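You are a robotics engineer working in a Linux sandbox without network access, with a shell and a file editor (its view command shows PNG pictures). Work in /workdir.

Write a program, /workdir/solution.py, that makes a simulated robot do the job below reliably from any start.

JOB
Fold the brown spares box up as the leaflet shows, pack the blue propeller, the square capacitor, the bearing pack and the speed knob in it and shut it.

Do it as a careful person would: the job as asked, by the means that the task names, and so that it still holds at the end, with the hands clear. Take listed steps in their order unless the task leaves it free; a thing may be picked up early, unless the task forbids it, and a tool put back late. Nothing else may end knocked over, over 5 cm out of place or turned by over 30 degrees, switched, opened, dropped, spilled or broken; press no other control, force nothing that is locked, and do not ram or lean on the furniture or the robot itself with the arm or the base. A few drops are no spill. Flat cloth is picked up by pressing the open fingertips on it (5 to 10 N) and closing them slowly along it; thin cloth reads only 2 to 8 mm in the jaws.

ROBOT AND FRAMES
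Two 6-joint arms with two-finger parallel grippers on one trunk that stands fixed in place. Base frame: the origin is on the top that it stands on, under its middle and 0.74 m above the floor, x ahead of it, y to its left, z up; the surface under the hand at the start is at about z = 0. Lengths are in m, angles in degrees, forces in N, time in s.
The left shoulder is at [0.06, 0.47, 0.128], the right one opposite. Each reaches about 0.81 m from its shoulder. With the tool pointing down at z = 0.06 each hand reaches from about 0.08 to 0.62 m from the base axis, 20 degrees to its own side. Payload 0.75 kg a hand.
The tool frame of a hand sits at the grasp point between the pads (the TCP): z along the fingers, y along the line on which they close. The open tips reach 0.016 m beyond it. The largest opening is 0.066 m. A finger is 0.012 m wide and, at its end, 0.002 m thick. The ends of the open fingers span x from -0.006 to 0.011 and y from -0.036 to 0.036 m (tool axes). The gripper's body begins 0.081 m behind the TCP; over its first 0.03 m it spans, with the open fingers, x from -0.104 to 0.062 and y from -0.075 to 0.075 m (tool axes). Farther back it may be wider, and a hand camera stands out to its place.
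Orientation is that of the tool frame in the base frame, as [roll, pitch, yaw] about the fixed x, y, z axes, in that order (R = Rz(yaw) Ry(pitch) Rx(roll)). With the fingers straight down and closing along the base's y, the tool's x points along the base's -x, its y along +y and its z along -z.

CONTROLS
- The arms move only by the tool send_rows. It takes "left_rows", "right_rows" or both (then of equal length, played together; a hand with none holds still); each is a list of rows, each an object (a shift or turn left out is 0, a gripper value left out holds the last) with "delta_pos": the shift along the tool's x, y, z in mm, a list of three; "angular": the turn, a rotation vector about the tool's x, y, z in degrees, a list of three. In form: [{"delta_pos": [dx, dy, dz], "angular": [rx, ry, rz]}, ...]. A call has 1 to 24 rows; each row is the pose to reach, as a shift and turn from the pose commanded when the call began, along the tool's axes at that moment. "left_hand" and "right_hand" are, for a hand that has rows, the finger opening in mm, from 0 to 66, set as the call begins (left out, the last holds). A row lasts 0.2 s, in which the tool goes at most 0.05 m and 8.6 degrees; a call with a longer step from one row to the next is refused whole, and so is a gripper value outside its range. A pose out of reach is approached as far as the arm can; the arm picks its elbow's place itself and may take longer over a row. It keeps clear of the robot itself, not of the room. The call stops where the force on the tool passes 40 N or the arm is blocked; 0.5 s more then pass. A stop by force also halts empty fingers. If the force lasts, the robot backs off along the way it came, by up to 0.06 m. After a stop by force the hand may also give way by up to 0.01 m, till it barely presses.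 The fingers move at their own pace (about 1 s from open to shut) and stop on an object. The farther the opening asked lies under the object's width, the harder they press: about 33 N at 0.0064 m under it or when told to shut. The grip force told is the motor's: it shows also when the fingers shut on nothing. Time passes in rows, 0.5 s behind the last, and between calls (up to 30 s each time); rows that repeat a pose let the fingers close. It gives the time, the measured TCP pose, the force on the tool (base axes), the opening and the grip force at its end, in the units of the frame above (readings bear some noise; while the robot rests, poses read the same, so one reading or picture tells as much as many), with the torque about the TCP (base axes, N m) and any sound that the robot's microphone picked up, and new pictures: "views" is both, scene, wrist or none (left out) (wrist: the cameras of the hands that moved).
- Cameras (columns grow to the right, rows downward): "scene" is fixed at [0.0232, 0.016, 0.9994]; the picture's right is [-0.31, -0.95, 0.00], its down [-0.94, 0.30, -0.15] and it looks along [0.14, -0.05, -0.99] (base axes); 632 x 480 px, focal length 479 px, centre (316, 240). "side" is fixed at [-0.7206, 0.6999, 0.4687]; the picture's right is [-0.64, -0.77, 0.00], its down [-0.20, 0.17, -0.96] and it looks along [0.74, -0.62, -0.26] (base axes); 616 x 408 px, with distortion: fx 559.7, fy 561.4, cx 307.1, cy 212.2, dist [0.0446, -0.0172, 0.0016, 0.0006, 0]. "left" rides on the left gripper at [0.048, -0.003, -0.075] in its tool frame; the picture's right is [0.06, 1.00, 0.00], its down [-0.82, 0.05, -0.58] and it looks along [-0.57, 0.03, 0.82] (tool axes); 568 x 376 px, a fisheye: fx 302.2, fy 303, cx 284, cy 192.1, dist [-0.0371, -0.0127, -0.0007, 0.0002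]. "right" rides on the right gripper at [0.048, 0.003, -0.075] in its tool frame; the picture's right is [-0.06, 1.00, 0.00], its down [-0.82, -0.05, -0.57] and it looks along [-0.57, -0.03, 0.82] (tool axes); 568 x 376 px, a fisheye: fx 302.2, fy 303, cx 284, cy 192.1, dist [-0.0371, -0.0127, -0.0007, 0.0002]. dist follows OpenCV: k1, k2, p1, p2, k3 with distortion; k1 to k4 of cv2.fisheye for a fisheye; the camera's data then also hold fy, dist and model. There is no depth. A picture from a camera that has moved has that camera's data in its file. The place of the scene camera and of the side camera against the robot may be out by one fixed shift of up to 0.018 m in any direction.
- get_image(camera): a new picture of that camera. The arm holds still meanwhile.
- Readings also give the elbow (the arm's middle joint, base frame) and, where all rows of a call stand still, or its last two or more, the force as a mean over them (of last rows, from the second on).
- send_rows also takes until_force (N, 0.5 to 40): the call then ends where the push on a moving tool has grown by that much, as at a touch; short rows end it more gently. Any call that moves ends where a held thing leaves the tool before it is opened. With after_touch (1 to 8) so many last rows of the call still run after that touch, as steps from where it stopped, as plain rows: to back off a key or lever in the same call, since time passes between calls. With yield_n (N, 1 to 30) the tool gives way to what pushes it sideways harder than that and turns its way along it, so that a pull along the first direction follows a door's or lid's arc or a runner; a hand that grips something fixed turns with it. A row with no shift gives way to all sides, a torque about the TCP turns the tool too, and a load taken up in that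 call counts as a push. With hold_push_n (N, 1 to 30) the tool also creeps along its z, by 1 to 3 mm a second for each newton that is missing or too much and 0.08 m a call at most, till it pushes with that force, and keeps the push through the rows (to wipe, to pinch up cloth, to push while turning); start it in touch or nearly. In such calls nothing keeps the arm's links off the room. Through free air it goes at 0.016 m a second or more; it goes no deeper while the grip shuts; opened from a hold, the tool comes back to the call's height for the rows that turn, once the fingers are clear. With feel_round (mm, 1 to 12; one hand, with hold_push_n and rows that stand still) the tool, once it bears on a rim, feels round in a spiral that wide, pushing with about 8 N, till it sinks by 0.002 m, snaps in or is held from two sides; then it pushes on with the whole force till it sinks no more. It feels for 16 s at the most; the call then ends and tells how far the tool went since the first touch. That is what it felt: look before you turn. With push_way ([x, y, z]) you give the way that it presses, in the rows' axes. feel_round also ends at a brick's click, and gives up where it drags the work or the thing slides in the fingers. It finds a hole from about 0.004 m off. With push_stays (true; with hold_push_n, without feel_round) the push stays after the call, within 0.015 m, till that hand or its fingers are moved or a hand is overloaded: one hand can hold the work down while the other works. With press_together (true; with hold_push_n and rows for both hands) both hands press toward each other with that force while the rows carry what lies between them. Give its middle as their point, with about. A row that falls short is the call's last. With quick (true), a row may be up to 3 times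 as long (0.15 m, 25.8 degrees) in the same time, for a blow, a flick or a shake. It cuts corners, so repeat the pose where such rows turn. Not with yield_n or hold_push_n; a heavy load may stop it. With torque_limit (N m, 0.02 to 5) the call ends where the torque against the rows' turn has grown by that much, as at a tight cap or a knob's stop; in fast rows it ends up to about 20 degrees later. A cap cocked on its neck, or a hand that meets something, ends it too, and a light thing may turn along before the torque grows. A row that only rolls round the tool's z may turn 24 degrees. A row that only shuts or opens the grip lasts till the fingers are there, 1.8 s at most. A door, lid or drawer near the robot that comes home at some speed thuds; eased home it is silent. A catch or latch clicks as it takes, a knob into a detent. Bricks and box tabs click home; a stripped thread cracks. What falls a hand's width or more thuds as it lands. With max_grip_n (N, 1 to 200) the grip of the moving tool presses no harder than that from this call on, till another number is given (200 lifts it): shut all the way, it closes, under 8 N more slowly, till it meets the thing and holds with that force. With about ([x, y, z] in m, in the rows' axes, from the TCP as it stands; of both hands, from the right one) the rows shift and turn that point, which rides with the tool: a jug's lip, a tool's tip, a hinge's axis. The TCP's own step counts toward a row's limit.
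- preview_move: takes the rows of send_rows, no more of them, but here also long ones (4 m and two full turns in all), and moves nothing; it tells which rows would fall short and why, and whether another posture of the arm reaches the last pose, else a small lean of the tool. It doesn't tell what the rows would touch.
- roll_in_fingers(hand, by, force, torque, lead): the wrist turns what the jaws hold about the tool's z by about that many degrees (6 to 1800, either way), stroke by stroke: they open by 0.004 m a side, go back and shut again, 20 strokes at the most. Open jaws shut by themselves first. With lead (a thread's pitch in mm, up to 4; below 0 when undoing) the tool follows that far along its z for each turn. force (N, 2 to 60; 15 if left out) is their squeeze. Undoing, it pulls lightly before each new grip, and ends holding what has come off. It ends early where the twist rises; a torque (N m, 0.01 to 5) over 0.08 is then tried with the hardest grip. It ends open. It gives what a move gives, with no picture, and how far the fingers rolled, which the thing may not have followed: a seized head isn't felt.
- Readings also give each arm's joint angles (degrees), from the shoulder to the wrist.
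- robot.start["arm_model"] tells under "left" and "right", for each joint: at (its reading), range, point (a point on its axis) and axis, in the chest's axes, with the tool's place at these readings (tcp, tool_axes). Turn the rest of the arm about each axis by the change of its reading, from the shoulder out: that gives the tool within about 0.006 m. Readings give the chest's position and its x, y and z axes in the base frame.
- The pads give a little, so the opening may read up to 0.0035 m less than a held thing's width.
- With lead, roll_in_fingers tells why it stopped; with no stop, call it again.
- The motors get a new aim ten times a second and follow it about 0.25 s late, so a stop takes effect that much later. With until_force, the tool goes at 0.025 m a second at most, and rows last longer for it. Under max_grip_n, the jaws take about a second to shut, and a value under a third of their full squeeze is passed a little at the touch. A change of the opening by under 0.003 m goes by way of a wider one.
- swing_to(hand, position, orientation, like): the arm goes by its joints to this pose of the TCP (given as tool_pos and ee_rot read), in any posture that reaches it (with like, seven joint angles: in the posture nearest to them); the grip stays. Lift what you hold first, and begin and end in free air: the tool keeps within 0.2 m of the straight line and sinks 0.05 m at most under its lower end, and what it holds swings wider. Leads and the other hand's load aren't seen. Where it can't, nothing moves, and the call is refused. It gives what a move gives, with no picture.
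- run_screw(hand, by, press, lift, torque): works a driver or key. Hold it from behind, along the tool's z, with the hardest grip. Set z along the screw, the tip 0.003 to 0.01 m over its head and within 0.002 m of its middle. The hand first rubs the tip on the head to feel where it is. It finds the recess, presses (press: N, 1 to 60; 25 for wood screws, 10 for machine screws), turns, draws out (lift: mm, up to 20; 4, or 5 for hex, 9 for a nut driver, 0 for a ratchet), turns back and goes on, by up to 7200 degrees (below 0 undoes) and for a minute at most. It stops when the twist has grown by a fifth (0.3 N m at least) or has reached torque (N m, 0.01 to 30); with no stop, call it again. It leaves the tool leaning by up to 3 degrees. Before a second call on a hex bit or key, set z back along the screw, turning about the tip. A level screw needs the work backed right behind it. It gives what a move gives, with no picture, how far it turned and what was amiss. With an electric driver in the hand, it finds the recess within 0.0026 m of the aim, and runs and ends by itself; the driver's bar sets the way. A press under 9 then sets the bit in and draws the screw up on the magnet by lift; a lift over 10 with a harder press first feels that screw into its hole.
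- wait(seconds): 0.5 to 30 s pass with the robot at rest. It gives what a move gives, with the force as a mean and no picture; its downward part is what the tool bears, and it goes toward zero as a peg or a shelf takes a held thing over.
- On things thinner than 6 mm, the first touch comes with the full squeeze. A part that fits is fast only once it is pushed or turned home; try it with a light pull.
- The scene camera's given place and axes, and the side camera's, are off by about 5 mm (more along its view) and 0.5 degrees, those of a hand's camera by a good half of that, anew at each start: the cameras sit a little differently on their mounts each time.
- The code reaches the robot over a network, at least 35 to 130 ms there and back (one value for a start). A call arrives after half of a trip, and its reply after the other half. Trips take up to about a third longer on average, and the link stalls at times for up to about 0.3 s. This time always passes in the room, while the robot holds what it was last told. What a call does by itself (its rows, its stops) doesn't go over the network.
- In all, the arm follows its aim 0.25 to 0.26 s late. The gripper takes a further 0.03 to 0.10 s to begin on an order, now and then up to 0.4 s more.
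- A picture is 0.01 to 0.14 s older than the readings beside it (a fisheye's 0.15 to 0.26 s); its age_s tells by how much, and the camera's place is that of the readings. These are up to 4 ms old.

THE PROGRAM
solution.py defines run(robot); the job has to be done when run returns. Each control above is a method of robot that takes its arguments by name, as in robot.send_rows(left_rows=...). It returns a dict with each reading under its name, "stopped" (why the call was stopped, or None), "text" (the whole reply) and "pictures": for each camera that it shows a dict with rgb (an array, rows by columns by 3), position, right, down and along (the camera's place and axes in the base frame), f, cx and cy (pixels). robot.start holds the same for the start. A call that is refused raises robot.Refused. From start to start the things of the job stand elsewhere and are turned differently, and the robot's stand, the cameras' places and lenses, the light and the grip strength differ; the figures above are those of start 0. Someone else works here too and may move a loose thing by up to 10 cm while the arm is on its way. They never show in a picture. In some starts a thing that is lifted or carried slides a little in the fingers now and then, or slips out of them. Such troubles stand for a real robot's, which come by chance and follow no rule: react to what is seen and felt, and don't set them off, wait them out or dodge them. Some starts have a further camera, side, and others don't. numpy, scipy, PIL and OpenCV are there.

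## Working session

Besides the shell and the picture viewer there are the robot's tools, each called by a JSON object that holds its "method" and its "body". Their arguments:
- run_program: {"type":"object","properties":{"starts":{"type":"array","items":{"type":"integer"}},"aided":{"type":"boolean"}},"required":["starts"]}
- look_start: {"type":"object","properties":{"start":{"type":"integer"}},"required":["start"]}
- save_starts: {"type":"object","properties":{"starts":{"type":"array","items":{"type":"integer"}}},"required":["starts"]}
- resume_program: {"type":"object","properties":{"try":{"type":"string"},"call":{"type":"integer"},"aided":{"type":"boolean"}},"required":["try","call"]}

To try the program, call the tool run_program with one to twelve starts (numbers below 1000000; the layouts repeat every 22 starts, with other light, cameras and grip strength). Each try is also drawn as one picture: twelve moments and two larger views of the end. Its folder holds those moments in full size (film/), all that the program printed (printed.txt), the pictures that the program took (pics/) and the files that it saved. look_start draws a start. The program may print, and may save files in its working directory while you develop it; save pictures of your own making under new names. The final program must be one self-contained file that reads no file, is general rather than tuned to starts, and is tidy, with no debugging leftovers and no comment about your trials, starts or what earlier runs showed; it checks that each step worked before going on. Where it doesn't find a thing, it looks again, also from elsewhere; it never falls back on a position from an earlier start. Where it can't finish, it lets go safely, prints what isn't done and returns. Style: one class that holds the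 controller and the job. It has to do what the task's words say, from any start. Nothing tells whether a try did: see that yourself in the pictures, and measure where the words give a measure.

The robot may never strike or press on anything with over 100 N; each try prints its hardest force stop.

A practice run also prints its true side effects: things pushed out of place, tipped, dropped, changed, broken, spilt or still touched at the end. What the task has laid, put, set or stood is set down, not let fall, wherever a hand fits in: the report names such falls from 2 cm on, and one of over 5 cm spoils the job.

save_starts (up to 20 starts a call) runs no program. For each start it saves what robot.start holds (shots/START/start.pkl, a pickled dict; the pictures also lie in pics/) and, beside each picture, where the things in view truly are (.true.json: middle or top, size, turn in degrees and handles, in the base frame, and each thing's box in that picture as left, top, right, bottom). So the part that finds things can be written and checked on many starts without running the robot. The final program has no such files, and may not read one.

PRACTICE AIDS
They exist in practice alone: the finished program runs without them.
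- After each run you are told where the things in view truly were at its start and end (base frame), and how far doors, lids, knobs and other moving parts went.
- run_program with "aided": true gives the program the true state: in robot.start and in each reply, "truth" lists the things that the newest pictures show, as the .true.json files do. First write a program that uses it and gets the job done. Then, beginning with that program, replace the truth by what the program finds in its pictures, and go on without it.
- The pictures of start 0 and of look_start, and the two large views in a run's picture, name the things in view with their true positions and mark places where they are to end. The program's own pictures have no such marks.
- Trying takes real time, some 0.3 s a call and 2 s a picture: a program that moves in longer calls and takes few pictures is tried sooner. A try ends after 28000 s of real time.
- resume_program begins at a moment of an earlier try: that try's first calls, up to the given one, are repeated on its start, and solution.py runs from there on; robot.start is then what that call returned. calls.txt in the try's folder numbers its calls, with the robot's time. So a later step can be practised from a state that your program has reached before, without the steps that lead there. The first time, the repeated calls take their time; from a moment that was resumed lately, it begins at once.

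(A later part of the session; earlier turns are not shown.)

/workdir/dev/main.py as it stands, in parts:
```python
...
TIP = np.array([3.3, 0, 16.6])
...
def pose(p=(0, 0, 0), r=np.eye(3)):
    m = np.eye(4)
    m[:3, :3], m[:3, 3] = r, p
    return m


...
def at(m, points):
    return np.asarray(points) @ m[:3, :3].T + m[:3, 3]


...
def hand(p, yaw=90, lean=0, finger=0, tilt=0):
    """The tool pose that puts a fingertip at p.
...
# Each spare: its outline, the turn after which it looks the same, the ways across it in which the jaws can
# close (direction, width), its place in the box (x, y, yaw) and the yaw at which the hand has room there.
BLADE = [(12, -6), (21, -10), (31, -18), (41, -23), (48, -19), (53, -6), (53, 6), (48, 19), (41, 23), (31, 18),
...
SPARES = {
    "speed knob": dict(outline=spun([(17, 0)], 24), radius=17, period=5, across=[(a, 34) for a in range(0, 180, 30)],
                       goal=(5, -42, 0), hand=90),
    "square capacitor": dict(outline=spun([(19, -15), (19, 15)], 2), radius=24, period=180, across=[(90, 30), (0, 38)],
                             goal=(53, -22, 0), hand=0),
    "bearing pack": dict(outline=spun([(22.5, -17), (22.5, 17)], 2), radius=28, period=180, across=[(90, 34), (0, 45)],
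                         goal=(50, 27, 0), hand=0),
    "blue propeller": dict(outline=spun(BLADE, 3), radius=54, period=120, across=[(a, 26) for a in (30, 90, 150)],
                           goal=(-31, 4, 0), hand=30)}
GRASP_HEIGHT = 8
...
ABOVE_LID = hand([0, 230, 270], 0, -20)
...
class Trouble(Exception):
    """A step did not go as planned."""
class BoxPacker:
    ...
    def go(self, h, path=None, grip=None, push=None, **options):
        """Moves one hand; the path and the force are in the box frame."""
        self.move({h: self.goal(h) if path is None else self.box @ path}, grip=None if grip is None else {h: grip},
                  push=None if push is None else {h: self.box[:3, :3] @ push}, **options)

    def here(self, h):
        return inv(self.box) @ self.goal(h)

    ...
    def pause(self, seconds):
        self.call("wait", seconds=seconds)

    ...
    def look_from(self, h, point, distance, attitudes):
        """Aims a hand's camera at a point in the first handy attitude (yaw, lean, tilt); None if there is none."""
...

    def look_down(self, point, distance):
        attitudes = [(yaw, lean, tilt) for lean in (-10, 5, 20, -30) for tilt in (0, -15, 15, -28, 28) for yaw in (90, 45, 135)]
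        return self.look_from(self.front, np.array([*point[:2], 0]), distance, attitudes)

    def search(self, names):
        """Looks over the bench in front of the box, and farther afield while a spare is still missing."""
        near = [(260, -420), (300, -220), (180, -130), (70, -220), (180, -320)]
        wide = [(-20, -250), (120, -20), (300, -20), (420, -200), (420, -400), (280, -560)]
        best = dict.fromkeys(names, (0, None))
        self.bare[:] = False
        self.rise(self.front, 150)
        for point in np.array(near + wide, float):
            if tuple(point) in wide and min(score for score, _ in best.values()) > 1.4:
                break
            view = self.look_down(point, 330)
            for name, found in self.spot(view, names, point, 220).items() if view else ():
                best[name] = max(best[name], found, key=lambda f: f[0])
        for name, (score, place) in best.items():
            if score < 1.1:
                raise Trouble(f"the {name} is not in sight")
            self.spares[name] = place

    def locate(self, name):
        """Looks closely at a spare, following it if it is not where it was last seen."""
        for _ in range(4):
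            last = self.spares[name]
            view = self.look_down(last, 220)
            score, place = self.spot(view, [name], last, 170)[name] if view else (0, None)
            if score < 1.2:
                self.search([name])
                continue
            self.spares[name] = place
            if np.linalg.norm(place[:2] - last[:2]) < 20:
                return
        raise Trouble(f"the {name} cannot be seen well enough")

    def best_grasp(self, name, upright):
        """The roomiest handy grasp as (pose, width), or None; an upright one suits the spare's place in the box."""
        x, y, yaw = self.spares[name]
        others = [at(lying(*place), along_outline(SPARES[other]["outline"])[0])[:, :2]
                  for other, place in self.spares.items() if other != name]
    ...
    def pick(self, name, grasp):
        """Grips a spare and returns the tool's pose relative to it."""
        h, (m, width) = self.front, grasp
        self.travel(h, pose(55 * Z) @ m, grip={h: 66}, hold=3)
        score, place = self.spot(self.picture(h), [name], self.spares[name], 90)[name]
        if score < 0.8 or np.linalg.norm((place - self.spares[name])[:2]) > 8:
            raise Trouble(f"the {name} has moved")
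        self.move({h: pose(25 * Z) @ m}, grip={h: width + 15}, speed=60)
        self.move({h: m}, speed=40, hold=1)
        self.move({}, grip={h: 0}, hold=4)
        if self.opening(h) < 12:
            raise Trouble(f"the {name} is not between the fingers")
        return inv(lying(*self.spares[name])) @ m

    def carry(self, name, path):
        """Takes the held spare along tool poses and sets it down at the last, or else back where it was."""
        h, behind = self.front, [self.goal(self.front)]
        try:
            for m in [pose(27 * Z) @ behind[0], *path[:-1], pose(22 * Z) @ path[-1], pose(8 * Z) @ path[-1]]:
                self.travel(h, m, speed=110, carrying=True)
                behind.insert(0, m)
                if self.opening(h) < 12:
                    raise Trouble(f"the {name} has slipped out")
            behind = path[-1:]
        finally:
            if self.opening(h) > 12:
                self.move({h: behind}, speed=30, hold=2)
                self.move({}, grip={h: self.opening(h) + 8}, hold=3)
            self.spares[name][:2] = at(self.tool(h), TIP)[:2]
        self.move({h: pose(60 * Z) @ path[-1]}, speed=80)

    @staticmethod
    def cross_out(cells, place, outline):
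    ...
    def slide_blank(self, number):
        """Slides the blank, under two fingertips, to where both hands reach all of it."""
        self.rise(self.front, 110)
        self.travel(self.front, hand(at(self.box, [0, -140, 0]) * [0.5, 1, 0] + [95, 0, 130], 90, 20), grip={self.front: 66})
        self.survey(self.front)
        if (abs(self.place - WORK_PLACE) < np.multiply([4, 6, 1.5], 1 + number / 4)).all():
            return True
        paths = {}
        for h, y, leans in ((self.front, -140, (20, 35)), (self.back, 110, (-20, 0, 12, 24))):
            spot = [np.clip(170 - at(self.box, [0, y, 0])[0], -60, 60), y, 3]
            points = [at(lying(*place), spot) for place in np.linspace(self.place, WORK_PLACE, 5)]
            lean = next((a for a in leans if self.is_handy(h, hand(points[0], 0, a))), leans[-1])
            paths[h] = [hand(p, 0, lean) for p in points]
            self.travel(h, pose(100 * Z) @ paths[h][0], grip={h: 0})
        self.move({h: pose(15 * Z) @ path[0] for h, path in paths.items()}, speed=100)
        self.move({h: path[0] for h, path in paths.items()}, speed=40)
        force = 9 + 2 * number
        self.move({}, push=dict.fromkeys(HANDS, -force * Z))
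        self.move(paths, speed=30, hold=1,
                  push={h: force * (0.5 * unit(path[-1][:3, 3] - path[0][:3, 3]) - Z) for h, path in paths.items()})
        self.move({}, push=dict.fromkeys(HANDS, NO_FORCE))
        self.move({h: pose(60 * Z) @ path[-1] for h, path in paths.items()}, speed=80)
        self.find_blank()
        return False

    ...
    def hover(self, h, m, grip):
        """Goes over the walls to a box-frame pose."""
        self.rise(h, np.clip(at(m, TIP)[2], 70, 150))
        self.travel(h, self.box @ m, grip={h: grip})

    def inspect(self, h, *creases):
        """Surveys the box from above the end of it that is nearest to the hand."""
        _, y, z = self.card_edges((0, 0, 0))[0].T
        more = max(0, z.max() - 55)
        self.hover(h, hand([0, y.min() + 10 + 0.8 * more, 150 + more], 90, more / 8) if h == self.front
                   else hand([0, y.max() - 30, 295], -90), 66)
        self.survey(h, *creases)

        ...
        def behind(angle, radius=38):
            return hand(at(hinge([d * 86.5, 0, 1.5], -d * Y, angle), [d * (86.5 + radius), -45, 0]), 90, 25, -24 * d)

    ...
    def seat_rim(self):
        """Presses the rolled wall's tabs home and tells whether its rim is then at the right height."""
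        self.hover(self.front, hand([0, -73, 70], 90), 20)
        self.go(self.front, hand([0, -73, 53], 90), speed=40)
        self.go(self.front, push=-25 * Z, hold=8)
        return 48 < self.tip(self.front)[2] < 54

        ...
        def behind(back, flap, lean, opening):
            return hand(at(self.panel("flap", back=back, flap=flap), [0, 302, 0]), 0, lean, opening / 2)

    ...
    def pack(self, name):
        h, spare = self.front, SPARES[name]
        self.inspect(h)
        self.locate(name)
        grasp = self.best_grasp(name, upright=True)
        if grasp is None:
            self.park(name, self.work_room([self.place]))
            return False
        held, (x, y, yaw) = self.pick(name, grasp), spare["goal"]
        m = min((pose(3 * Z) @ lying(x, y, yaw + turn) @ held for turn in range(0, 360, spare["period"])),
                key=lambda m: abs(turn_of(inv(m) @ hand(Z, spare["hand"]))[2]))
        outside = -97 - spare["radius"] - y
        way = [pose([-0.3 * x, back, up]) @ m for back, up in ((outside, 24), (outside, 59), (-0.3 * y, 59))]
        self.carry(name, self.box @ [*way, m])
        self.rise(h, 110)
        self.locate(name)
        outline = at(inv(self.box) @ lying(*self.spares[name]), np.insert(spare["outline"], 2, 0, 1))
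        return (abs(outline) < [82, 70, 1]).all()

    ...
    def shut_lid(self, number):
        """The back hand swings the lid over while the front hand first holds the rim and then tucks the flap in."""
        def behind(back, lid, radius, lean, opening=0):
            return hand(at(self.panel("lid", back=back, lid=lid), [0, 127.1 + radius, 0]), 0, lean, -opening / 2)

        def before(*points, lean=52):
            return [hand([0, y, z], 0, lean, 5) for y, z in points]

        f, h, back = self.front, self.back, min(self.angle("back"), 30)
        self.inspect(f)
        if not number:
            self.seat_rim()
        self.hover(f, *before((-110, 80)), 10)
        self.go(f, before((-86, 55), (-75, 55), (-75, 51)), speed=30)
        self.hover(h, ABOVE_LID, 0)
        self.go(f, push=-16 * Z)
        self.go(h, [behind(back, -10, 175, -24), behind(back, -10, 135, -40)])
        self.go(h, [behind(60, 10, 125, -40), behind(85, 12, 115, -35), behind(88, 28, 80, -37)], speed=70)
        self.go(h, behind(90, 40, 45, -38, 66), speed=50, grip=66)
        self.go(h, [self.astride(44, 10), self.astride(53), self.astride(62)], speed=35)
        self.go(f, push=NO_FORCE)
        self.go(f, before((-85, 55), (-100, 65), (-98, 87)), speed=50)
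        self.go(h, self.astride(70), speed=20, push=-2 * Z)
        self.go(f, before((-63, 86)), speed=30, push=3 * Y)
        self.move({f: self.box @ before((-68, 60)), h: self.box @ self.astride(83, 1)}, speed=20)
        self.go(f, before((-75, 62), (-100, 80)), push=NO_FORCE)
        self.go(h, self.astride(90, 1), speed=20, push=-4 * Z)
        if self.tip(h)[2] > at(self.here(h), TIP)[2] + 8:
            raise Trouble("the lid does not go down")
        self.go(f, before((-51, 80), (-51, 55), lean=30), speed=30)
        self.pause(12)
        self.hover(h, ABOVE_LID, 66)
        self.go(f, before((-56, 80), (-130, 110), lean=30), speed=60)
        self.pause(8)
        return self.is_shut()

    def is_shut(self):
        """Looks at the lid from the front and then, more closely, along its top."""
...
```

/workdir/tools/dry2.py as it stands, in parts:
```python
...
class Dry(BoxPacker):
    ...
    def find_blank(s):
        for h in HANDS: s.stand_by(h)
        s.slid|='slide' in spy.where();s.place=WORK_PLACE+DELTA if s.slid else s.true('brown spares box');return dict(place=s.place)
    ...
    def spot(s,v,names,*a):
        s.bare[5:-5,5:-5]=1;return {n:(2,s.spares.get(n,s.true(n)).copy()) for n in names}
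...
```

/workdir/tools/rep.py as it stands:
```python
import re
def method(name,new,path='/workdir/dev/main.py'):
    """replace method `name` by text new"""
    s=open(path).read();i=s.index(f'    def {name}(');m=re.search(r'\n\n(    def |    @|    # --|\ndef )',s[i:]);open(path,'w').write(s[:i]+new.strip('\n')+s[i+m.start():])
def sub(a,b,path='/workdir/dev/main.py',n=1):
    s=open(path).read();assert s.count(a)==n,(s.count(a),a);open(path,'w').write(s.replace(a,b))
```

```bash
cd /workdir; tools/py - <<'EOF'
from rep import *
sub('''        def before(*points, lean=52):
            return [hand([0, y, z], 0, lean, 5) for y, z in points]
''','''        def before(*points):
            return [hand([0, y, z], 0, 52, 5) for y, z in points]
''')
sub('''at(self.here(h), TIP)[2] + 8:
            raise Trouble("the lid does not go down")
        self.go(f, before((-51, 80), (-51, 55), lean=30), speed=30)
        self.pause(12)
        self.hover(h, ABOVE_LID, 66)
        self.go(f, before((-56, 80), (-130, 110), lean=30), speed=60)
''','''at(self.here(h), TIP)[2] + 3 + 2 * number:
            raise Trouble("the lid does not go down")
        self.pause(15)
        self.hover(h, ABOVE_LID, 66)
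''')
sub('''        self.inspect(f)
        if not number:
            self.seat_rim()
''','''        if number and self.is_shut():
            return True
        self.hover(h, ABOVE_LID, 0)
        self.inspect(f)
        if not number:
            self.seat_rim()
''')
sub('''(-75, 51)), speed=30)
        self.hover(h, ABOVE_LID, 0)
''','''(-75, 51)), speed=30)
''')
sub('[pose(27 * Z) @ behind[0], *path[:-1], pose(22 * Z) @ path[-1]','[pose(36 * Z) @ behind[0], *path[:-1], pose(34 * Z) @ path[-1]')
sub('((outside, 24), (outside, 59)','((outside, 33), (outside, 59)')
EOF
cat tools/items.py; cat tools/off.py; time I=capa python3 tools/items.py 066 2>&1 | cut -c1-260 | tail -40
```

```text
# offline evaluation of spot(): python3 tools/items.py runs...
import sys;sys.path.insert(0,'/workdir/tools')
from off import *
N=[n for n in SPARES if os.environ.get('I','') in n];res={n:[] for n in N}
for r in [d for a in sys.argv[1:] for d in sorted(glob.glob(f'/workdir/runs/{a}*'))]:
    o=Off(os.path.basename(r));P=[p for p in o.pics if any(w in p['where'] for w in('search','locate','pick'))];P=P[:36]+[p for p in P[36:] if 'search' not in p['where']][:14]
    for p in P:
        v=o.view(p);o.place=p['place'];o.fold=p['fold'];C=o.camera(v);T=C@inv(v['seat']);d=T[:3,:3]@unit([-.4,0,1]);c=C[:3,3]-d*C[2,3]/d[2]
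        for n,(sc,pl) in o.spot(v,N,c,220 if 'search' in p['where'] else 170).items():
            ts=[q['truth'][n] for q in o.pics if n in q['truth']]
            if not ts: 
                from lay import things
                ts=[dict(things(int(r.split('start')[1])%22)[n],n=0)]
            t=min(ts,key=lambda t:abs(t['n']-p['n']));x=at(o.mirror,np.array(t['centre'])*1000)
            def crop(x):
                g=np.dstack(np.meshgrid(x[0]+np.arange(-40,40.),x[1]-o.mirror[1,1]*np.arange(-40,40.),[11.]));im=cv2.remap(v['rgb'],np.float32(o.pixels(v,g)),None,1)[...,::-1].copy();cv2.putText(im,'%d'%(sc*100),(0,10),0,.4,(0,0,255));return im
            vis=np.isfinite(o.from_above(v,v['light'],x+np.array([[[0,0,0],[20,0,0],[-20,0,0],[0,20,0],[0,-20,0.]]]))).all() and abs(x-c)[:2].max()<150
            res[n].append((np.linalg.norm(pl[:2]-x[:2])<18,sc,vis,crop(pl),crop(x),np.linalg.norm(pl[:2]-x[:2]),'search' in p['where']))
    del o
rows=[]
for n,R in res.items():
    tr=sorted([x for x in R if x[0] and x[2]],key=lambda x:x[1]);fa=sorted([x for x in R if not x[0]],key=lambda x:-x[1]);mi=[x for x in fa if x[2]]
    print(n,'true',len(tr),[int(100*x[1]) for x in tr[:8]],'med',int(100*tr[len(tr)//2][1]),'false',[int(100*x[1]) for x in fa[:8]],'missed',len(mi),'err close',np.percentile([x[5] for x in tr if not x[6]],[50,90,100]))
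    L=[x[3] for x in tr[:6]]+[x[3] for x in fa[:5]]+[x[4] for x in mi[:4]];rows.append(np.hstack(L+[L[0]*0]*(15-len(L))))
cv2.imwrite('/workdir/view/a.png',np.vstack(rows))
# offline helpers on a run's pics.pkl
import sys,pickle,glob,os;sys.path[:0]=['/workdir/dev']
from spy import *
import dbg
class Off(BoxPacker):
    def __init__(s,run):
        s.dir=sorted(glob.glob(f'/workdir/runs/{run}*'))[-1];d=pickle.load(open(s.dir+'/pics.pkl','rb'));s.__dict__.update(d);s.bare=np.zeros(BENCH.shape[:2],bool)
    def view(s,p):
        v=dict(p,rgb=cv2.imdecode(p['jpg'],1));return s.develop(v)
    def at_n(s,n): return next(p for p in s.pics if p['n']>=n)
    def truth(s,p):
        B=s.mirror@dbg.truebox(p['truth']);y=B[:3,1];sg=int(s.mirror[1,1]);N={'FW':'front','WT':'rim','IW':'inner','BW':'back','LID':'lid','FL':'flap'}
        for c,d in(('R',sg),('L',-sg)): N.update({c+'S':('side',d),c+'W':('wing',d),c+'FE':('ear',d,-1),c+'BE':('ear',d,1)})
        return np.array([B[0,3],B[1,3],np.degrees(np.arctan2(-y[0],y[1]))]),{N[k]:t['now'] for k,t in p['truth'].items() if k in N}
    def draw(s,v,sc=2):
        im=cv2.resize(v['rgb'][...,::-1],None,fx=sc,fy=sc,interpolation=cv2.INTER_CUBIC);P=lambda p:tuple(int(round((x+.5)*sc-.5)) for x in np.clip(p,-9999,9999))
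        F=s.card_edges(v['place'])[0]
        for p in s.pixels(v,F).reshape(-1,2): cv2.circle(im,P(p),0,(255,255,0),1)
        face,index,found,normal=s.find_edges(v,4);m=((found-s.pixels(v,F[face,index]))*normal).sum(1)
        for p,e in zip(found,m): cv2.circle(im,P(p),2,(0,255,0) if abs(e)<2.5 else (0,0,255),-1)
        return im
square capacitor true 48 [77, 78, 82, 83, 108, 115, 121, 122] med 152 false [93, 92, 92, 90, 86, 83, 78, 77] missed 1 err close [2.6 5.4 5.6]
real	0m58.631s
user	0m58.147s
sys	0m0.516s
```

```bash
cd /workdir && time python3 tools/items.py 066 053 2>&1 | cut -c1-260 | tail -40
```

```text
speed knob true 73 [45, 47, 47, 65, 72, 127, 134, 149] med 168 false [146, 145, 129, 119, 116, 114, 109, 108] missed 6 err close [ 4.3 10.3 13.9]
square capacitor true 60 [77, 78, 82, 83, 108, 115, 121, 122] med 154 false [93, 93, 92, 92, 90, 86, 84, 83] missed 1 err close [2.9 5.1 5.6]
bearing pack true 74 [88, 105, 110, 112, 118, 119, 122, 124] med 158 false [47, 47, 47, 46, 46, 46, 46, 46] missed 0 err close [ 3.   5.2 10.4]
blue propeller true 73 [78, 86, 95, 97, 104, 106, 109, 110] med 139 false [43, 30, 29, 28, 28, 28, 27, 27] missed 0 err close [ 3.6  7.6 12.5]
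real	2m16.801s
user	2m16.575s
sys	0m0.383s
```

View /workdir/view/a.png

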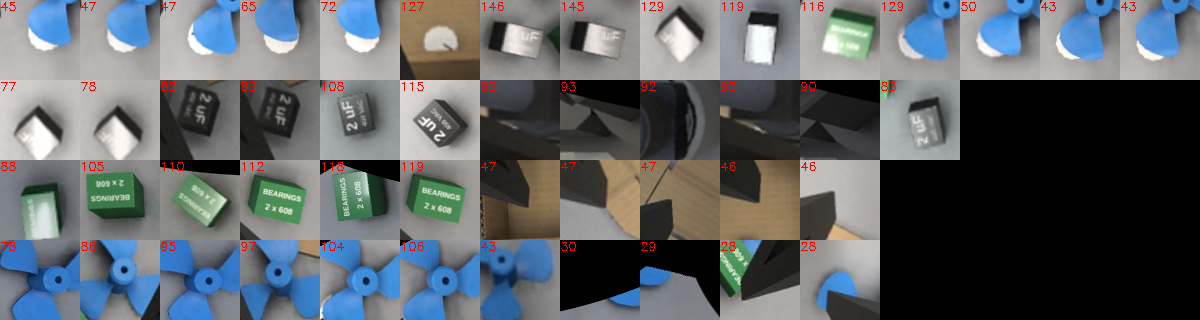

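```bash
cd /workdir && tools/py - <<'EOF'
from rep import *
method('look_down','''
    def look_down(self, point, distance, slant=0):
        tilts = sorted((0, -15, 15, -28, 28), key=lambda tilt: abs(tilt - slant))
        attitudes = [(yaw, lean, tilt) for lean in (-10, 5, 20, -30) for tilt in tilts for yaw in (90, 45, 135)]
        return self.look_from(self.front, np.array([*point[:2], 0]), distance, attitudes)
''')
sub('''            if tuple(point) in wide and min(score for score, _ in best.values()) > 1.4:''','''            if tuple(point) in wide and all(best[name][0] > SPARES[name]["sure"] for name in names):''')
sub('''            if score < 1.1:
                raise Trouble(f"the {name} is not in sight")''','''            if score < LIKELY:
                raise Trouble(f"the {name} is not in sight")''')
method('locate','''
    def locate(self, name):
        """Looks closely at a spare, from several sides if a lamp glares on it, and follows it if it has been moved."""
        for _ in range(3):
            before = 0
            for slant in (0, -24, 24, 0):
                last = self.spares[name]
                view = self.look_down(last, 220, slant * (before < SPARES[name]["sure"]))
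                score, place = self.spot(view, [name], last, 170)[name] if view else (0, None)
                if score > LIKELY:
                    agrees = np.linalg.norm(place[:2] - last[:2]) < 20
                    self.spares[name] = last if agrees and LIKELY < score < before - 0.1 else place
                    if agrees and (before or score > SPARES[name]["sure"]):
                        return
                    before = score
            self.search([name])
        raise Trouble(f"the {name} cannot be seen well enough")
''')
sub("last if agrees and LIKELY < score < before - 0.1 else place","last if agrees and score < before - 0.1 else place")
sub('''        if score < 0.8 or np.linalg.norm((place - self.spares[name])[:2]) > 8:''','''        if score > 0.95 and np.linalg.norm((place - self.spares[name])[:2]) > 12:''')
sub('''# close (direction, width), its place in the box (x, y, yaw) and the yaw at which the hand has room there.''','''# close (direction, width), its place in the box (x, y, yaw), the yaw at which the hand has room there, and the
# score from which a match in a picture is beyond doubt.''')
sub('goal=(5, -42, 0), hand=90)','goal=(5, -42, 0), hand=90, sure=1.5)')
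sub('goal=(53, -22, 0), hand=0)','goal=(53, -22, 0), hand=0, sure=1.3)')
sub('goal=(50, 27, 0), hand=0)','goal=(50, 27, 0), hand=0, sure=1.3)')
sub('goal=(-31, 4, 0), hand=30)}','goal=(-31, 4, 0), hand=30, sure=1.25)}\nLIKELY = 1.05')
sub('''        """Slides the blank, under two fingertips, to where both hands reach all of it."""
''','''        """Slides the blank, under two fingertips, to where both hands reach all of it."""
        if number:
            self.find_blank()
''')
sub('''speed=80)
        self.find_blank()
        return False''','''speed=80)
        return False''')
EOF
tools/m "0,12"; python3 -c "
import sys;sys.path.insert(0,'dev');import main"; B=30 python3 tools/dry2.py 8 12 7 2>&1 | tail -12 | cut -c1-200; df -h /workdir | tail -1; du -sh runs
```

```text
    table/shoulder=-31 raise_back:1135/release:897
    table/shoulder=-31 raise_back:1135/release:898
    table/shoulder=-31 raise_back:1135/release:899
    table/shoulder=-31 raise_back:1136
    table/shoulder=-31 raise_back:1137
    table/shoulder=-16 raise_back:1139
    table/shoulder=-20 fold_wings:1183/turn_wing:1169
    table/shoulder=-22 fold_wings:1183/turn_wing:1170
    table/shoulder=-22 fold_wings:1183/turn_wing:1171
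    table/shoulder=-2 fold_flap:1194
    table/shoulder=-2 fold_flap:1195
    table/shoulder=-1 shut_lid:1254
/dev/vda        252G  5.8G   76G   8% /
4.4G	runs
```

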